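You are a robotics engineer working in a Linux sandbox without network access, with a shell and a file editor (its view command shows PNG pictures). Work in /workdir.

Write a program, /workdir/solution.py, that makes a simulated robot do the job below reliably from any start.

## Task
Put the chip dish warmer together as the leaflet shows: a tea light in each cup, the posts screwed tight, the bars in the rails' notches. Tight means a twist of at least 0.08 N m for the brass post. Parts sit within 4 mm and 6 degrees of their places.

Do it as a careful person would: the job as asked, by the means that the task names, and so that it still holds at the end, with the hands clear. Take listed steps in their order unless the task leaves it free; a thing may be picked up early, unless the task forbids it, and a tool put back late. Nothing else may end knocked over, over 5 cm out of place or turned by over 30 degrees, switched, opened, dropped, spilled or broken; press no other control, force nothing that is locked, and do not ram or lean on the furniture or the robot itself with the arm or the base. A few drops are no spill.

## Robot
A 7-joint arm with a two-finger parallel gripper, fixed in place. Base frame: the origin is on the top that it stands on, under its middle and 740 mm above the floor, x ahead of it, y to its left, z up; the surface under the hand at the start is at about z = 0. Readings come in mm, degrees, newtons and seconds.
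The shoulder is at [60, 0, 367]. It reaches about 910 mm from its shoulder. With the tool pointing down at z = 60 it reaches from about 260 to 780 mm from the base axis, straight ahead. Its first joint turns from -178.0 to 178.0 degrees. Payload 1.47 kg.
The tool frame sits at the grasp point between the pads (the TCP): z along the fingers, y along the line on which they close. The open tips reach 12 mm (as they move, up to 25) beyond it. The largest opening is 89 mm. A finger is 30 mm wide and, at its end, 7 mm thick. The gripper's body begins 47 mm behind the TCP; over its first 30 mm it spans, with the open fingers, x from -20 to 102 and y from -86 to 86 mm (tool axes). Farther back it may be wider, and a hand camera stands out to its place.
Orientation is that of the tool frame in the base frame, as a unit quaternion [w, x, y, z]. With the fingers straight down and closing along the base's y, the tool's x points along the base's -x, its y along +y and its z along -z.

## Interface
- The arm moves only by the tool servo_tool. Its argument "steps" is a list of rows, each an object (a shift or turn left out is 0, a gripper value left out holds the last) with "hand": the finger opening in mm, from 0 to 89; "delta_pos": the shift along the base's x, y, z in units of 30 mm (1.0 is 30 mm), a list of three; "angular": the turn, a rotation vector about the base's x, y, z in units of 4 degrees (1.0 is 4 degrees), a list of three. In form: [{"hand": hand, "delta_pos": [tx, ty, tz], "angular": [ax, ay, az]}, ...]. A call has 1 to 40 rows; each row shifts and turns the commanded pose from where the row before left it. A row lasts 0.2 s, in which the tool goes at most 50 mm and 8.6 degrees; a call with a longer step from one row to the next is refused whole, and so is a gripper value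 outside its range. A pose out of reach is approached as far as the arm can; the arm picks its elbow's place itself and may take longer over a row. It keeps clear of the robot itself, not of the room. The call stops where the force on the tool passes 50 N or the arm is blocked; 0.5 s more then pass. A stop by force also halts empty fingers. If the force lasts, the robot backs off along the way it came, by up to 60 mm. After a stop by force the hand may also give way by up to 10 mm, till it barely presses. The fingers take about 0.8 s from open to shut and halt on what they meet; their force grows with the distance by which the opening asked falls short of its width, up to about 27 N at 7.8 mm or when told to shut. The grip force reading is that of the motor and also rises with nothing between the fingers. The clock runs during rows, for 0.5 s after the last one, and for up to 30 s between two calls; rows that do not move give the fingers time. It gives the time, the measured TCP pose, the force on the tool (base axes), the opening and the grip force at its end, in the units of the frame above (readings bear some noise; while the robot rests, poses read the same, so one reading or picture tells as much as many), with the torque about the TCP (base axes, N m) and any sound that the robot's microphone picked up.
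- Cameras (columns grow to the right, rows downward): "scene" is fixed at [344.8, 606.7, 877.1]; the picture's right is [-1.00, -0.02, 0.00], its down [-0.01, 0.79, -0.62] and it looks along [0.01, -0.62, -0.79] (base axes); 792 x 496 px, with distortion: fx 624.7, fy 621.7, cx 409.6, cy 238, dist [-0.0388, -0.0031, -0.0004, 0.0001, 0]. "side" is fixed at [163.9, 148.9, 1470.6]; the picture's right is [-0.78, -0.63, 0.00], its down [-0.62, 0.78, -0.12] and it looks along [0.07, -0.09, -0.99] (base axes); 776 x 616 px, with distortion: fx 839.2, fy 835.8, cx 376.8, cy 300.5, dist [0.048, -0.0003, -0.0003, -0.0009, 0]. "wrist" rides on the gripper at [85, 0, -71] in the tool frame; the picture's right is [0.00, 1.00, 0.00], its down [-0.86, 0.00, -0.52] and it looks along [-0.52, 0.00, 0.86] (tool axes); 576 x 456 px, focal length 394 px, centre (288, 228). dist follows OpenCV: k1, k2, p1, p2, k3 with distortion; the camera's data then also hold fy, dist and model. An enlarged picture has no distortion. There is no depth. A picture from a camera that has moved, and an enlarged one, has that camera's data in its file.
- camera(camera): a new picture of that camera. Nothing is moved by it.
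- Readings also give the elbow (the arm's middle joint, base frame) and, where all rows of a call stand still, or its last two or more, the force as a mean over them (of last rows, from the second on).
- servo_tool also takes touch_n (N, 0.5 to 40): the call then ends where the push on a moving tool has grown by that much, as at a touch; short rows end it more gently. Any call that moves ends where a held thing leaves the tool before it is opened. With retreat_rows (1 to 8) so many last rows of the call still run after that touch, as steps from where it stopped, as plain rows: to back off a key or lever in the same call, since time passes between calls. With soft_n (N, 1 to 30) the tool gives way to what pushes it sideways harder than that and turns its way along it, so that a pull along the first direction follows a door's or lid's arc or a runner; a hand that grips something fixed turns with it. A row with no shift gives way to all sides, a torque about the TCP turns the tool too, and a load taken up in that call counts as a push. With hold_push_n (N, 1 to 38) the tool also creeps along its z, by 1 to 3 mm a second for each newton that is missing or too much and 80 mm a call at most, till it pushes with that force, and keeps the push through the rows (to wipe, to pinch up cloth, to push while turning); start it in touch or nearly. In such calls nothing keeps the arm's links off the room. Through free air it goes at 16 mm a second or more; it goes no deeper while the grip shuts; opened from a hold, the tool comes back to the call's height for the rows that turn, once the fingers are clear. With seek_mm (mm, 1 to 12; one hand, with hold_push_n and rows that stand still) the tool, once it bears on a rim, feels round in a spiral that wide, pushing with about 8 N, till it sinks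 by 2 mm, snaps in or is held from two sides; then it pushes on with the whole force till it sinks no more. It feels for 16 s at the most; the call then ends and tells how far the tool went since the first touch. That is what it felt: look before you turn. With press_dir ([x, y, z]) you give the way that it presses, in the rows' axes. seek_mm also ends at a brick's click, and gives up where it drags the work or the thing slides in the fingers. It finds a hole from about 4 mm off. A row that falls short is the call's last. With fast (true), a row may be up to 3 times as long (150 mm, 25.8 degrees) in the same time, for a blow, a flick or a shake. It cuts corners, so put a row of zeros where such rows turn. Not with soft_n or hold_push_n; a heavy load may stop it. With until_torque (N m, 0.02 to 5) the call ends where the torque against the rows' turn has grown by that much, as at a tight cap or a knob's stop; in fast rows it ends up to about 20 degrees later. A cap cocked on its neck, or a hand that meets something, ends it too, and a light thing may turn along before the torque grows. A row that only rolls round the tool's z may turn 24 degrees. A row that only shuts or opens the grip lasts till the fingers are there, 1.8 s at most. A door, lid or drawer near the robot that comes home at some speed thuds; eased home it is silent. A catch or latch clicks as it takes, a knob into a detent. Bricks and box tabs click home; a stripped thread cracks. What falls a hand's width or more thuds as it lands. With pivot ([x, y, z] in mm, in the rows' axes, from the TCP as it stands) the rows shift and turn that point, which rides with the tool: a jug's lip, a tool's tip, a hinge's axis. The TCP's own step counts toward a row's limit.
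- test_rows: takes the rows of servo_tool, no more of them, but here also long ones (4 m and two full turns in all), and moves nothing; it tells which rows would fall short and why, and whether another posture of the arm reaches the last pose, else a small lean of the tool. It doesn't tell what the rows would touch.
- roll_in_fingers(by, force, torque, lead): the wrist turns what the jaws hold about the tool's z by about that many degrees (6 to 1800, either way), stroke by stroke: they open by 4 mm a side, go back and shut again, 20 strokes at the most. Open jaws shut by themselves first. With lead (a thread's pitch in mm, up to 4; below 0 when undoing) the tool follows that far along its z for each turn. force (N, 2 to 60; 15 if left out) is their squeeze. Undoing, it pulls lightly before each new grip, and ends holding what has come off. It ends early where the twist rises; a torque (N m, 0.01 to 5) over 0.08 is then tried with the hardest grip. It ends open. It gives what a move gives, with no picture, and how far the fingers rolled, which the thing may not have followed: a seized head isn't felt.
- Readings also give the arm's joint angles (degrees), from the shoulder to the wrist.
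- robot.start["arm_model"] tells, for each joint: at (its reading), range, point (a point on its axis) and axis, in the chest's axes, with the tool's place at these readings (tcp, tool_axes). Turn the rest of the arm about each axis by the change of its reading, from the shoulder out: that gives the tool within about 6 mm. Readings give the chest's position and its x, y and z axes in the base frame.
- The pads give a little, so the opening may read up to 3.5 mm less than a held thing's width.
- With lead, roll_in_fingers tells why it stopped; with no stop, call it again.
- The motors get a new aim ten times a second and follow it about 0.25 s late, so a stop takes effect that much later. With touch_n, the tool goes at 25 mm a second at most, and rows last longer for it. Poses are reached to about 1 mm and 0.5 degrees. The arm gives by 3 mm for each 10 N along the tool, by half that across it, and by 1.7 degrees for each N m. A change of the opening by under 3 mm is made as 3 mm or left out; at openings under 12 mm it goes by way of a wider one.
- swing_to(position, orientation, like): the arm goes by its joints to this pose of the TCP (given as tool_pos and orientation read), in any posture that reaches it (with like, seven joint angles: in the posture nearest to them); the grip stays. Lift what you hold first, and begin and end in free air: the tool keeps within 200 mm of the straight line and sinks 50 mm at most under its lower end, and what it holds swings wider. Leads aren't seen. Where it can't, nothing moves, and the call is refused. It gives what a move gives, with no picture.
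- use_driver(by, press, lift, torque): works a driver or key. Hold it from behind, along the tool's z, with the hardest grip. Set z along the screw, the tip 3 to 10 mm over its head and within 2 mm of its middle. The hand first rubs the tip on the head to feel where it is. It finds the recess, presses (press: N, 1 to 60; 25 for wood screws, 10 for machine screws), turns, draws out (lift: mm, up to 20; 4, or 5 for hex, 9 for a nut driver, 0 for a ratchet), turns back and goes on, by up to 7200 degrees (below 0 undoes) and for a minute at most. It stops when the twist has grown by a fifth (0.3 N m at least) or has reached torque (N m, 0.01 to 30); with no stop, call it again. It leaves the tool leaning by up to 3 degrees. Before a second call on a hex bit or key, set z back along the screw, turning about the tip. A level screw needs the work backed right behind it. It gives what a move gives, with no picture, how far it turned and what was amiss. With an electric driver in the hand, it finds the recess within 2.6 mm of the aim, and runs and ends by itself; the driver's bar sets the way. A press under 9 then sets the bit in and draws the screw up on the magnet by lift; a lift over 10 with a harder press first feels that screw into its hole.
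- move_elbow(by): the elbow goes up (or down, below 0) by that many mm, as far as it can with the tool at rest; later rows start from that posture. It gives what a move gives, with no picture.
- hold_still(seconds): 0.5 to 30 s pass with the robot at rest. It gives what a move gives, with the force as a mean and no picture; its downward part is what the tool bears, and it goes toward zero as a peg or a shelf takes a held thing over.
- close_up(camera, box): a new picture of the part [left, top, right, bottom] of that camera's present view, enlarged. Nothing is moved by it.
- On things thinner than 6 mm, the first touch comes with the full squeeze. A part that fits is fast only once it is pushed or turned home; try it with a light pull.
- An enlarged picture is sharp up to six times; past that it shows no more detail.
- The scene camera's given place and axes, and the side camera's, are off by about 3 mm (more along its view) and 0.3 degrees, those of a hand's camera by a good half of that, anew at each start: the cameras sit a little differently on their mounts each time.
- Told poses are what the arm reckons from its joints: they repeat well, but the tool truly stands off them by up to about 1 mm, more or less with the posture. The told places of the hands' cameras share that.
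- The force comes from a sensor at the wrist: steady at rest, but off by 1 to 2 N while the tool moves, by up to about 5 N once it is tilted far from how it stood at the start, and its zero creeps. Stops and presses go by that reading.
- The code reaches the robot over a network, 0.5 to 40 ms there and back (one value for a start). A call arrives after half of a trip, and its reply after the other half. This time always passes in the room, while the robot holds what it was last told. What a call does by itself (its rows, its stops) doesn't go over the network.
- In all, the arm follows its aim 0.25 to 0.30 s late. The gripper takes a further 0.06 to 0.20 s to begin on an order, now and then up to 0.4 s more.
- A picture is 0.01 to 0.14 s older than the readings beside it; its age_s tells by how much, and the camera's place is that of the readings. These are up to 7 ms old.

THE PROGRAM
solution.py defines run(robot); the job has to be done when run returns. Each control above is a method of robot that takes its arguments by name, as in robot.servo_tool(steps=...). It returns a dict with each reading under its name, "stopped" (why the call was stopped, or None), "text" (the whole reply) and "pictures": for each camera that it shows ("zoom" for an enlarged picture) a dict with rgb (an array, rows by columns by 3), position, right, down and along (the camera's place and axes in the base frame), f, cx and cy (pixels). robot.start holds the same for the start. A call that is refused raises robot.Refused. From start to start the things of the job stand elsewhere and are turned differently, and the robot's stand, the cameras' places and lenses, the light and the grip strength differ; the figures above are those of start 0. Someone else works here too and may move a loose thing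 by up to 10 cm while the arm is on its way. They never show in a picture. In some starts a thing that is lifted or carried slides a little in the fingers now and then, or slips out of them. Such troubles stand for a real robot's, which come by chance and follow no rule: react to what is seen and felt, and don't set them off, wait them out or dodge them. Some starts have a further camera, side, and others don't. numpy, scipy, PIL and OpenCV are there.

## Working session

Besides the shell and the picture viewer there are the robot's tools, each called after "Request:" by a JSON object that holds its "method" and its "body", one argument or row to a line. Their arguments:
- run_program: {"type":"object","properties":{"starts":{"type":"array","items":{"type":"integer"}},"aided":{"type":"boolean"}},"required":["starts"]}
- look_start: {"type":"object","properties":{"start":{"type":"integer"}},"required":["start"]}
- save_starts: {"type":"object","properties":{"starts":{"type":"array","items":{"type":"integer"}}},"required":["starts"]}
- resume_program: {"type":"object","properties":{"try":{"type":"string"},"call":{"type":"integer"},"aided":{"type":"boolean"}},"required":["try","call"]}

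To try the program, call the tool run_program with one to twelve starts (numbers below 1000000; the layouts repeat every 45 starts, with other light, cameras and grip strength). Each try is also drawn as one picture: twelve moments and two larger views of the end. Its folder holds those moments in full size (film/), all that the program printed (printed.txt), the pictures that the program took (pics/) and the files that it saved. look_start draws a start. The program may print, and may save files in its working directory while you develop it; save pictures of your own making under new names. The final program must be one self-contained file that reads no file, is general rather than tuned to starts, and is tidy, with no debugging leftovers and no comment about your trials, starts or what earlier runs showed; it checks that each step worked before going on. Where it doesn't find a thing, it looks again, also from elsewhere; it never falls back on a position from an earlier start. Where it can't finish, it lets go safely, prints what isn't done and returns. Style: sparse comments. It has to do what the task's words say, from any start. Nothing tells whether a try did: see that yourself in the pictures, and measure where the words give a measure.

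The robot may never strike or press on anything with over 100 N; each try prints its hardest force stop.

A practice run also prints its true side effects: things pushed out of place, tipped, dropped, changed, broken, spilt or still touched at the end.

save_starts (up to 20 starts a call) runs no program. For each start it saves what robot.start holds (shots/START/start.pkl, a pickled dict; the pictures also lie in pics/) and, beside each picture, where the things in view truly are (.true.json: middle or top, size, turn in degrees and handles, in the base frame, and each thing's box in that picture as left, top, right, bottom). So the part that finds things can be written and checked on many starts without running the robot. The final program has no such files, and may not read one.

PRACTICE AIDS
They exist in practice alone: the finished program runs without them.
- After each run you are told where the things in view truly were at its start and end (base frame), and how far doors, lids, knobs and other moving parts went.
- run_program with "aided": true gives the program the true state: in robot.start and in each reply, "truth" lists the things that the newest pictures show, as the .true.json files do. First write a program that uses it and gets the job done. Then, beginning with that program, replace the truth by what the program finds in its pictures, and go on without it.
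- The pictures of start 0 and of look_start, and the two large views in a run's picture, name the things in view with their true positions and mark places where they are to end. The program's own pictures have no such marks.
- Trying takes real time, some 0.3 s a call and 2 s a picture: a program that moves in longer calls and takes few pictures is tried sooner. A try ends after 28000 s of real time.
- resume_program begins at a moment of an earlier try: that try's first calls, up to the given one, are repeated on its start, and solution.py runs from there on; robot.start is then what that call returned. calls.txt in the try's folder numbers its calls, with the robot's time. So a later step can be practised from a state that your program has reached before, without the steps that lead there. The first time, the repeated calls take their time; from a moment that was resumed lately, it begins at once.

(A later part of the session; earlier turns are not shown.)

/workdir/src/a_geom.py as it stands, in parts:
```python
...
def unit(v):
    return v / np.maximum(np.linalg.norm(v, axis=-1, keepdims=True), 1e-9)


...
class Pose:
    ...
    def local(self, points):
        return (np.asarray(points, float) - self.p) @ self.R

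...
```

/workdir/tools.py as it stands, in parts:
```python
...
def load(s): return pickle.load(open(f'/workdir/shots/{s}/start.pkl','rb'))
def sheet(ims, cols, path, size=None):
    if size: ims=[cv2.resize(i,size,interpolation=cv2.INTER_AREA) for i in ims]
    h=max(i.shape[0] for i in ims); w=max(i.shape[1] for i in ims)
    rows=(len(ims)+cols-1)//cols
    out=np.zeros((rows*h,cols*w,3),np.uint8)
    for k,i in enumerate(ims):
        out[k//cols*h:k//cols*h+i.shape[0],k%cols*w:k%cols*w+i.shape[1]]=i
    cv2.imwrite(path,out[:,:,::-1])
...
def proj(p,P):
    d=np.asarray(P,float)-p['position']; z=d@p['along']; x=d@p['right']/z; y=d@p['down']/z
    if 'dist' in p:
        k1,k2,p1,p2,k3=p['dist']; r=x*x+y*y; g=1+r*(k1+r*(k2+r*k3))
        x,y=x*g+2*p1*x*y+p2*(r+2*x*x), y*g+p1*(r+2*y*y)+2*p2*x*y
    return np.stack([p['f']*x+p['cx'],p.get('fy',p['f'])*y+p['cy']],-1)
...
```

```bash
cd /workdir; head -42 runs/012_start25/printed.txt | cut -c1-150
```

```text
swing t 9.8 r 299 [125, 37, -121, 158, 42, 51, -32] [8, 154, 617]  []
az 0 t 11.3 r 280 [124, 33, -115, 164, 47, 42, -33] [21, 142, 626]  []
  76 230 t 12.9 r 231 [80, 4, -68, 174, 39, 6, -27] [115, 32, 658]  []
  76 200 t 14.8 r 199 [112, 29, -82, 173, 86, 29, -54] [53, 158, 619]  []
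    turn ["would fall short: row 7, 8 (row 7: the arm would meet the robot's body; short by 0.0 mm and 16.0 degrees; another posture of the a", 'every
  76 180 t 15.6 r 195 [113, 29, -83, 174, 86, 28, -54] [50, 156, 620]  ["row 1 (row 1: the arm would meet the robot's body; short by 15.0 mm and 0.0 d
    turn ["would fall short: row 7, 8 (row 7: the arm would meet the robot's body; short by 0.0 mm and 20.0 degrees; another posture of the a", 'every
  76 160 t 16.4 r 195 [113, 29, -83, 174, 86, 28, -54] [50, 156, 620]  ["row 1 (row 1: the arm would meet the robot's body; short by 35.0 mm and 0.0 d
  76 145 t 17.2 r 195 [113, 29, -83, 174, 86, 28, -54] [50, 156, 620]  ["row 1 (row 1: the arm would meet the robot's body; short by 25.0 mm and 0.0 d
az 0 t 20.1 r 279 [118, 42, -108, 162, 56, 50, -40] [18, 186, 595]  []
  40 230 t 21.3 r 230 [82, 34, -56, 163, 96, 28, -67] [130, 179, 594]  []
  40 200 t 22.1 r 200 [85, 31, -56, 167, 103, 26, -71] [118, 172, 603]  []
  40 180 t 22.9 r 180 [87, 30, -54, 170, 108, 25, -74] [111, 170, 606]  []
  40 160 t 23.6 r 159 [90, 27, -54, 173, 113, 24, -74] [102, 162, 613]  []
  40 145 t 25.1 r 146 [60, 18, -30, 171, 124, 11, -94] [150, 102, 631]  []
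az -52 t 30.8 r 280 [-111, 21, 70, 139, 148, -38, -145] [63, -130, 635]  []
  76 230 t 31.9 r 230 [-86, 21, 48, 153, 129, -20, -118] [108, -134, 629]  []
  76 200 t 32.7 r 199 [-85, 16, 48, 159, 129, -15, -116] [110, -108, 640]  []
    turn ["would fall short: row 4, 5, 6, 7, 8 (row 4: the arm would meet the robot's body; short by 0.0 mm and 5.0 degrees; another posture ", 'every
az -75 t 36.5 r 280 [-133, 20, 68, 139, 150, -38, -146] [17, -119, 636]  []
  50 230 t 37.7 r 230 [-92, 22, 32, 154, 120, -13, -107] [82, -152, 622]  []
  50 200 t 38.6 r 201 [-77, 17, 20, 161, 118, -7, -101] [107, -125, 633]  []
  50 180 t 39.4 r 180 [-62, 15, 8, 164, 124, -2, -104] [124, -108, 637]  []
az 40 t 45.2 r 280 [-25, 28, 80, 141, 137, -42, -132] [214, -15, 621]  []
  76 230 t 46.4 r 230 [-2, 23, 56, 154, 122, -22, -112] [205, 38, 624]  []
  76 200 t 47.1 r 201 [2, 17, 56, 161, 121, -17, -106] [172, 47, 639]  []
    turn ["would fall short: row 4, 5, 6, 7, 8 (row 4: the arm would meet the robot's body; short by 0.0 mm and 5.0 degrees; another posture ", 'every
  76 180 t 48.0 r 179 [0, 14, 58, 165, 123, -14, -107] [158, 44, 645]  []
    turn ["would fall short: row 4, 5, 6, 7, 8 (row 4: the arm would meet the robot's body; short by 0.0 mm and 13.0 degrees; another posture", 'every
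az -105 t 54.3 r 279 [-168, 25, 76, 140, 140, -41, -136] [-62, -79, 627]  []
  60 230 t 55.5 r 230 [-136, 23, 46, 155, 115, -18, -104] [-22, -130, 622]  []
  60 200 t 56.3 r 201 [-129, 17, 42, 162, 113, -12, -96] [9, -117, 636]  []
  60 180 t 57.0 r 179 [-110, 12, 27, 168, 111, -6, -89] [47, -106, 645]  []
swing t 68.4 r 300 [-125, 37, 121, 158, -42, 51, 31] [9, -153, 618]  []
az 0 t 70.0 r 279 [-125, 33, 115, 164, -47, 42, 33] [20, -142, 626]  []
  76 230 t 71.5 r 231 [-100, 28, 78, 168, -80, 28, 55] [84, -156, 620]  []
  76 200 t 72.3 r 231 [-100, 28, 78, 168, -80, 28, 54] [84, -156, 620]  ["row 1 (row 1: the arm would meet the robot's body; short by 31.0 mm and 0.0 
    turn ['every row is in reach', "would fall short: row 7, 8 (row 7: the arm would meet the robot's body; short by 0.0 mm and 19.0 degrees; another 
  76 180 t 73.1 r 231 [-100, 28, 78, 168, -80, 28, 54] [84, -156, 620]  ["row 1 (row 1: the arm would meet the robot's body; short by 25.0 mm and 0.0 
    turn ['every row is in reach', "would fall short: row 7, 8 (row 7: the arm would meet the robot's body; short by 0.0 mm and 19.0 degrees; another 
  76 160 t 74.0 r 231 [-100, 28, 78, 168, -80, 28, 54] [84, -156, 620]  ["row 1 (row 1: the arm would meet the robot's body; short by 35.0 mm and 0.0 
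  76 145 t 74.7 r 231 [-100, 28, 78, 168, -80, 28, 54] [84, -156, 620]  ["row 1 (row 1: the arm would meet the robot's body; short by 43.0 mm and 0.0 
```

```bash
cd /workdir
cat > src/b_shapes.py <<'E'


# ---------------------------------------------------------------- shapes

def circle(radius, z, x=0.0, y=0.0, n=32):
    a = np.linspace(0, 2 * np.pi, n, endpoint=False)
    return np.stack([x + radius * np.cos(a), y + radius * np.sin(a), np.full(n, float(z))], 1)


def rectangle(x0, x1, y0, y1, z):
    return np.array([(x0, y0, z), (x1, y0, z), (x1, y1, z), (x0, y1, z)], float)


class Box:
    def __init__(self, x0, x1, y0, y1, z0, z1):
        self.low, self.high = np.array([x0, y0, z0], float), np.array([x1, y1, z1], float)
        self.corners = np.vstack([rectangle(x0, x1, y0, y1, z) for z in (z0, z1)])

    def distance(self, points):
        q = np.maximum(self.low - points, points - self.high)
        return np.linalg.norm(np.maximum(q, 0), axis=-1) + np.minimum(q.max(-1), 0)

    def skin(self, step):
        axes = [np.linspace(a, b, int((b - a) / step) + 2) for a, b in zip(self.low, self.high)]
        grid = np.stack(np.meshgrid(*axes), -1).reshape(-1, 3)
        return grid[self.distance(grid) > -1e-6]


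class Cylinder:
    def __init__(self, radius, z0, z1, x=0.0, y=0.0, chamfer=0.0, taper=0.0):
        self.radius, self.z0, self.z1, self.x, self.y = radius, z0, z1, x, y
        rings = [(radius, z0), (radius, z1 - taper)] + [(radius - chamfer, z1)] * (taper > 0)
        self.corners = np.vstack([circle(r, z, x, y) for r, z in rings])

    def distance(self, points):
        side = np.hypot(points[..., 0] - self.x, points[..., 1] - self.y) - self.radius
        end = np.maximum(self.z0 - points[..., 2], points[..., 2] - self.z1)
        return np.hypot(np.maximum(side, 0), np.maximum(end, 0)) + np.minimum(np.maximum(side, end), 0)

    def skin(self, step):
        heights = np.linspace(self.z0, self.z1, int((self.z1 - self.z0) / step) + 2)
        n = max(8, int(2 * np.pi * self.radius / step))
        return np.vstack([circle(self.radius, z, self.x, self.y, n) for z in heights])


class Shape:
    """Convex solids, the hulls that make up the coloured outline, and flat marks that face up."""

    def __init__(self, name, colour, solids, hulls=None, marks=()):
        self.name, self.colour, self.solids, self.marks = name, colour, solids, list(marks)
        self.hulls = [s.corners for s in solids] if hulls is None else hulls
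        self.corners = np.vstack([s.corners for s in solids])
        self.radius = np.linalg.norm(self.corners, axis=1).max()

    def distance(self, points):
        return np.min([s.distance(points) for s in self.solids], axis=0)

    def skin(self, step):
        return np.vstack([s.skin(step) for s in self.solids])


def tip_depth(width):
    """How far the finger tips reach beyond the TCP; the fingers swing on 55 mm links."""
    return math.sqrt(55.0 ** 2 - (width / 2 - 9) ** 2) - 30.1
E
cat > src/d_vision.py <<'E'


# ---------------------------------------------------------------- vision

def ramp(value, low, high):
    return np.clip((value - low) / (high - low), 0, 1)


def cross2(a, b):
    return a[..., 0] * b[..., 1] - a[..., 1] * b[..., 0]


def sample(image, uv):
    uv = np.asarray(uv, np.float32)
    return cv2.remap(image, uv[..., 0], uv[..., 1], cv2.INTER_LINEAR, borderMode=cv2.BORDER_REPLICATE)


def fill_hull(image, uv, value):
    hull = cv2.convexHull(np.round(np.clip(uv, -4000, 4000) * 16).astype(np.int32))
    cv2.fillConvexPoly(image, hull, value, shift=4)


class View:
    """One picture with its camera. `tone` holds log brightness, log red/green and log green/blue."""

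    def __init__(self, picture, shift=(0, 0, 0), white=(0.08, 0.11)):
        axes = np.column_stack([picture[k] for k in ("right", "down", "along")])
        self.camera = Pose(np.add(picture["position"], shift), Rotation.from_matrix(axes).as_matrix())
        self.focal = np.array([picture["f"], picture.get("fy", picture["f"])], float)
        self.centre = np.array([picture["cx"], picture["cy"]], float) - 0.5
        self.dist = picture.get("dist")
        logs = np.log(cv2.GaussianBlur(picture["rgb"].astype(np.float32), (0, 0), 0.8) + 6)
        self.tone = np.dstack([logs.mean(2), logs[..., 0] - logs[..., 1] - white[0],
                               logs[..., 1] - logs[..., 2] - white[1]]).astype(np.float32)
        self.open = np.zeros(logs.shape[:2], np.float32)
        self.open[2:-2, 2:-2] = 1
        self.colours = {}

    def project(self, points):
        c = self.camera.local(points)
        xy = c[..., :2] / np.maximum(c[..., 2:], 5.0)
        if self.dist is not None:
            r2 = np.minimum((xy ** 2).sum(-1, keepdims=True), 1.5)
            xy = xy * (1 + r2 * (self.dist[0] + r2 * self.dist[1]))
        return xy * self.focal + self.centre

    def hide(self, shape, pose, margin=2):
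        mask = np.zeros(self.open.shape, np.uint8)
        for solid in shape.solids:
            fill_hull(mask, self.project(pose(solid.corners)), 1)
        self.open = self.open * (1 - cv2.dilate(mask, np.ones((2 * margin + 1,) * 2, np.uint8)))

    def sees(self, points):
        return sample(self.open, self.project(points)[None])[0] > 0.99

    def colour(self, name):
        """How much each pixel looks like the named material, from 0 to 1."""
        if name not in self.colours:
            self.colours[name] = COLOURS[name](*np.moveaxis(self.tone, 2, 0)).astype(np.float32)
        return self.colours[name]


COLOURS = {
    "red": lambda light, a, b: ramp(a - b, 0.05, 0.3) * ramp(a, 0.15, 0.3),
    "brass": lambda light, a, b: ramp(b - 0.3 * a, 0.42, 0.65),
    "grey": lambda light, a, b: ramp(a + 0.5 * b, 0.28, 0.18) * ramp(a, -0.12, -0.06),
    "wood": lambda light, a, b: ramp(a, 0.05, 0.15) * ramp(b, 0.08, 0.2),
}


def outline(shape, pose, view, step):
    """Points on the visible edges, their outward normals in the picture and which lie on the silhouette."""
    marks = shape.marks if pose.local(view.camera.p)[2] > 0 else []
    loops = []
    for corners in shape.hulls + marks:
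        points = pose(corners)
        uv = view.project(points)
        order = cv2.convexHull(uv.astype(np.float32), returnPoints=False).ravel()
        loops.append((points[order], uv[order]))
    found = []
    for i, (points, uv) in enumerate(loops):
        side = np.roll(uv, -1, 0) - uv
        along = np.roll(points, -1, 0) - points
        ends = np.concatenate([[0], np.cumsum(np.linalg.norm(along, axis=1))])
        at = np.arange(step / 2, ends[-1], step)
        k = np.searchsorted(ends, at, side="right") - 1
        spots = points[k] + along[k] * ((at - ends[k]) / (ends[k + 1] - ends[k]))[:, None]
        normals = unit(side[k])[:, ::-1] * [1, -1]
        keep = view.sees(spots)
        if i < len(shape.hulls):
            beyond = view.project(spots) + normals
            for j, (_, other) in enumerate(loops[:len(shape.hulls)]):
                if j != i:
                    keep &= (cross2(np.roll(other, -1, 0) - other, beyond[:, None] - other) < 0).any(1)
        found.append((spots[keep], normals[keep], np.full(keep.sum(), i < len(shape.hulls))))
    return [np.concatenate(column) for column in zip(*found)]


def edge_offsets(shape, pose, view, reach):
    """For each outline point: how it moves with the pose, how far off the picture's edge is (mm), and its strength."""
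    spots, normals, outer = outline(shape, pose, view, np.clip(shape.radius / 25, 1.2, 4))
    if len(spots) == 0:
        return np.zeros((0, 6)), np.zeros(0), np.zeros(0)
    c = view.camera.local(spots)
    scale = view.focal[0] / c[:, 2]
    span = int(np.clip(2 * reach * np.median(scale), 3, 40))
    steps = np.arange(-span - 3, span + 4)
    uv = view.project(spots)[:, None] + normals[:, None] * steps[:, None]
    tone, member = sample(view.tone, uv), sample(view.colour(shape.colour), uv)
    jump = np.linalg.norm((tone[:, 4:-2] - tone[:, 2:-4]) * [1.0, 2.0, 1.5], axis=2)
    leaving = np.clip(member[:, :-6] + member[:, 1:-5] - member[:, 5:-1] - member[:, 6:], 0, 2) / 2
    strength = jump / (jump + 0.2) * np.where(outer[:, None], 0.3 + 0.7 * leaving, 0.6)
    strength *= sample(view.open, uv[:, 3:-3])
    steps = steps[3:-3]
    width = np.maximum(reach * scale, 1.2)[:, None]
    k = np.clip((strength * np.exp(-0.5 * (steps / width) ** 2)).argmax(1), 1, len(steps) - 2)
    rows = np.arange(len(k))
    for _ in range(2):
        k = np.clip(k + np.argmax([jump[rows, k + d] for d in (-1, 0, 1)], axis=0) - 1, 1, len(steps) - 2)
    before, peak, after = (jump[rows, k + d] for d in (-1, 0, 1))
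    fine = np.clip((after - before) / np.maximum(2 * (2 * peak - before - after), 1e-6), -0.5, 0.5)
    push = np.column_stack([normals, -(normals * c[:, :2]).sum(1) / c[:, 2]]) @ view.camera.R.T
    return np.hstack([push, np.cross(spots - pose.p, push)]), (steps[k] + fine) / scale, strength[rows, k]


def fit(shape, start, views, slack, frame=np.eye(3), reach=4.0):
    """Pulls the shape's outline onto the edges in the views. `slack` says how far the pose may stray
    from `start` along and about the axes of `frame` (mm, degrees). Returns the pose and its score."""
    axes = np.kron(np.eye(2), frame)
    prior = axes @ np.diag(1 / (np.array(slack, float) * np.repeat([1, np.pi / 180], 3)) ** 2) @ axes.T
    pose = start
    for width in np.geomspace(reach, 0.5, 8):
        J, offset, strength = map(np.concatenate, zip(*[edge_offsets(shape, pose, v, width) for v in views]))
        if len(offset) < 12:
            return start, 0.0
        strayed = np.concatenate([pose.p - start.p, Rotation.from_matrix(pose.R @ start.R.T).as_rotvec()])
        step = np.zeros(6)
        for spread in (width, width / 2, width / 3):
            weight = strength / (1 + ((offset - J @ step) / max(spread, 0.25)) ** 2) ** 2 / max(width, 1.0) ** 2
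            step = np.linalg.solve(J.T * weight @ J + prior, J.T * weight @ offset - prior @ strayed)
        pose = Pose(pose.p + step[:3], Rotation.from_rotvec(step[3:]).as_matrix() @ pose.R)
    return pose, float(np.mean(strength * np.exp(-0.5 * ((offset - J @ step) / 0.6) ** 2)))
E
cat >> tools.py <<'E'
def source(*names):
    import glob
    return ''.join(open(f).read() for f in sorted(glob.glob('/workdir/src/*.py')) if not names or f.split('/')[-1][0] in names)
def draw(G,im,view,shape,pose,col=(0,255,255),k=2,step=1.5):
    sp,n,o=G['outline'](shape,pose,view,step)
    for u,v in view.project(sp): cv2.circle(im,(int(((u+.5)*k-.5)*8),int(((v+.5)*k-.5)*8)),4,col,-1,cv2.LINE_AA,3)
def big(p,k=2,g=.7): return cv2.resize((255*(p['rgb']/255.)**g).astype(np.uint8),None,fx=k,fy=k,interpolation=cv2.INTER_CUBIC)
E
cat > t2.py <<'E'
from tools import *
exec(source('a','b','d'))
def toolpose(d):
    w,x,y,z=d['orientation']; return Pose(d['tool_pos'],Rotation.from_quat([x,y,z,w]).as_matrix())
M=[]
for s in range(50):
    d=load(s); v=View(d['pictures']['wrist']); m=toolpose(d).inv()*v.camera; M.append(np.r_[m.p,m.R[:,2]])
print(np.mean(M,0),np.std(M,0))
ims=[]
for s in (3,4,9,21):
    p=load(s)['pictures']['wrist']; im=big(p,4,.5)
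    ims.append(np.hstack([im[270*4:456*4,0:170*4],im[270*4:456*4,406*4:]]))
sheet(ims[:2],1,'v/a.png')
E
python3 t2.py
```

```text
[ 8.51496592e+01  1.51912522e-02 -7.07500633e+01 -5.16969174e-01
 -1.60262744e-04  8.56002927e-01] [0.34197962 0.35572912 0.16296787 0.00076335 0.00101983 0.00046105]
```

View /workdir/v/a.png

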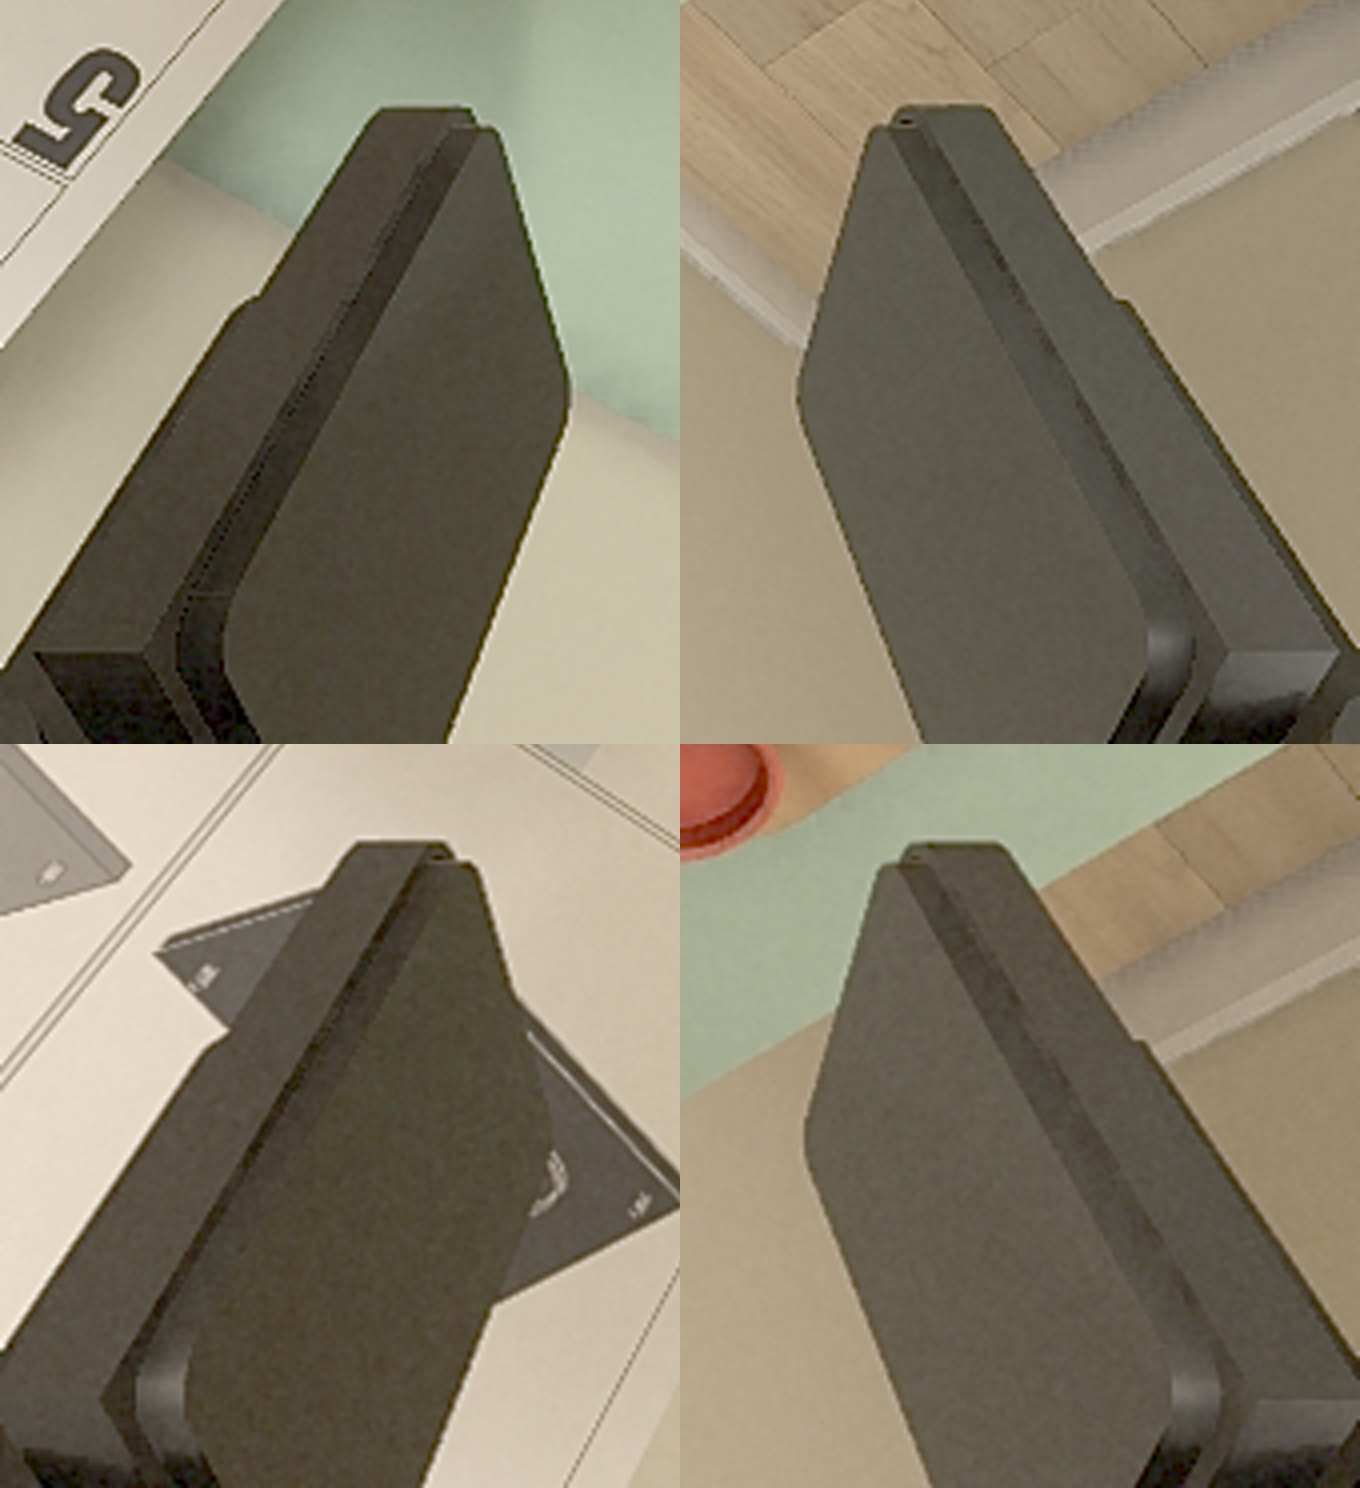

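```bash
cd /workdir && ls && cat tools.py && cat base_exp.py
```

```text
base_exp.py
pics
plates.pkl
runs
shots
solution.py
src
start0
t1.py
t2.py
tools.py
v
import pickle, json, numpy as np, cv2
def load(s): return pickle.load(open(f'/workdir/shots/{s}/start.pkl','rb'))
def sheet(ims, cols, path, size=None):
    if size: ims=[cv2.resize(i,size,interpolation=cv2.INTER_AREA) for i in ims]
    h=max(i.shape[0] for i in ims); w=max(i.shape[1] for i in ims)
    rows=(len(ims)+cols-1)//cols
    out=np.zeros((rows*h,cols*w,3),np.uint8)
    for k,i in enumerate(ims):
        out[k//cols*h:k//cols*h+i.shape[0],k%cols*w:k%cols*w+i.shape[1]]=i
    cv2.imwrite(path,out[:,:,::-1])
def truth(s):
    T={}
    for c in ('scene','side','wrist'):
        for t in json.load(open(f'/workdir/shots/{s}/pics/000_{c}.true.json'))['things']:
            T[(t['name'],tuple(t['centre']))]=t
    return list(T.values())
def proj(p,P):
    d=np.asarray(P,float)-p['position']; z=d@p['along']; x=d@p['right']/z; y=d@p['down']/z
    if 'dist' in p:
        k1,k2,p1,p2,k3=p['dist']; r=x*x+y*y; g=1+r*(k1+r*(k2+r*k3))
        x,y=x*g+2*p1*x*y+p2*(r+2*x*x), y*g+p1*(r+2*y*y)+2*p2*x*y
    return np.stack([p['f']*x+p['cx'],p.get('fy',p['f'])*y+p['cy']],-1)
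def ortho(p,x0,x1,y0,y1,z,res):
    X,Y=np.meshgrid(np.arange(x0,x1,res),np.arange(y1,y0,-res))
    uv=proj(p,np.stack([X,Y,X*0+z],-1)).astype(np.float32)
    return cv2.remap(p['rgb'],uv[...,0],uv[...,1],cv2.INTER_LINEAR)
def loadpic(f):
    p={k:(np.array(v) if isinstance(v,list) else v) for k,v in json.load(open(f[:-4]+'.json')).items()}
    p['rgb']=cv2.imread(f)[:,:,::-1].copy(); return p
def ortho2(p,o,yaw,u0,u1,v0,v1,z,res,grid=10):
    U,V=np.meshgrid(np.arange(u0,u1,res),np.arange(v1,v0,-res)); c,s=np.cos(np.radians(yaw)),np.sin(np.radians(yaw))
    uv=proj(p,np.stack([o[0]+c*U-s*V,o[1]+s*U+c*V,U*0+z],-1)).astype(np.float32)
    im=cv2.remap(p['rgb'],uv[...,0],uv[...,1],cv2.INTER_LINEAR)
    if grid:
        for u in range(int(np.ceil(u0/grid))*grid,int(u1),grid):
            x=int(round((u-u0)/res)); cv2.line(im,(x,0),(x,8),(0,255,255),1)
            if u%(grid*2)==0: cv2.putText(im,str(u),(x-8,20),0,.35,(0,255,255),1)
        for v in range(int(np.ceil(v0/grid))*grid,int(v1),grid):
            y=int(round((v1-v)/res)); cv2.line(im,(0,y),(8,y),(0,255,255),1)
            if v%(grid*2)==0: cv2.putText(im,str(v),(10,y+4),0,.35,(0,255,255),1)
    return im
def ray(p,u,v):
    d=p['along']+p['right']*(u-p['cx'])/p['f']+p['down']*(v-p['cy'])/p.get('fy',p['f']); return d/np.linalg.norm(d)
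def tri(obs):
    A=np.zeros((3,3));b=np.zeros(3)
    for p,u,v in obs:
        d=ray(p,u,v); M=np.eye(3)-np.outer(d,d); A+=M; b+=M@p['position']
    return np.linalg.solve(A,b)
def onz(p,u,v,z):
    d=ray(p,u,v); return p['position']+d*(z-p['position'][2])/d[2]
def source(*names):
    import glob
    return ''.join(open(f).read() for f in sorted(glob.glob('/workdir/src/*.py')) if not names or f.split('/')[-1][0] in names)
def draw(G,im,view,shape,pose,col=(0,255,255),k=2,step=1.5):
    sp,n,o=G['outline'](shape,pose,view,step)
    for u,v in view.project(sp): cv2.circle(im,(int(((u+.5)*k-.5)*8),int(((v+.5)*k-.5)*8)),4,col,-1,cv2.LINE_AA,3)
def big(p,k=2,g=.7): return cv2.resize((255*(p['rgb']/255.)**g).astype(np.uint8),None,fx=k,fy=k,interpolation=cv2.INTER_CUBIC)
import numpy as np, time
from scipy.spatial.transform import Rotation as Rot
def rot(r):
    w,x,y,z=r['orientation']; return Rot.from_quat([x,y,z,w])
def down(yaw,tilt=0): return Rot.from_euler('z',yaw,degrees=True)*Rot.from_euler('y',180+tilt,degrees=True)
class A:
    def __init__(s,robot): s.robot=robot; s.r=robot.start
    def go(s,p,R,hand=None,step=45,quiet=False,**kw):
        r=s.r
        dp=np.array(p,float)-r['tool_pos']; dr=(R*rot(r).inv()).as_rotvec(degrees=True)
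        n=int(max(np.linalg.norm(dp)/step,np.linalg.norm(dr)/8.4)+1)
        rows=[dict(delta_pos=list(dp/n/30),angular=list(dr/n/4)) for _ in range(n)]
        if hand is not None: rows[0]['hand']=hand
        s.r=r=s.robot.servo_tool(steps=rows,**kw)
        if not quiet: s.show(np.round(p,1))
    def show(s,tag=''):
        r=s.r; print(tag,'t',r['time'],r['tool_pos'],'F',r['wrist_force'],'T',r['wrist_torque'],'w',r['gripper_width'],r['grip_force'],r['joint angles'],r['stopped'],[k+':'+str(v) for k,v in r.items() if k not in ('stopped','text','time','tool_pos','orientation','wrist_force','wrist_torque','gripper_width','grip_force','joint angles','elbow','chest position','chest axes','pictures','truth') and not k.startswith('joints allow')])
    def grip(s,w):
        s.r=s.robot.servo_tool(steps=[dict(hand=w)]); s.show('grip')
    def look(s,P,yaw,tilt,d):
        R=down(yaw,tilt); s.go(np.array(P)-R.apply(np.array([85,0,-71])+d*np.array([-.518,0,.855])),R)
    def zoom(s,P,half,cam='wrist',pic=None):
        p=pic or s.robot.camera(camera=cam)['pictures'][cam]
        d=np.array(P)-p['position']; z=d@p['along']; u=p['f']*(d@p['right'])/z+p['cx']; v=p['f']*(d@p['down'])/z+p['cy']; h=half*p['f']/z
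        H,W=p['rgb'].shape[:2]
        s.robot.close_up(camera=cam,box=[int(max(0,u-h)),int(max(0,v-h*H/W)),int(min(W,u+h)),int(min(H,v+h*H/W))]); return p
```

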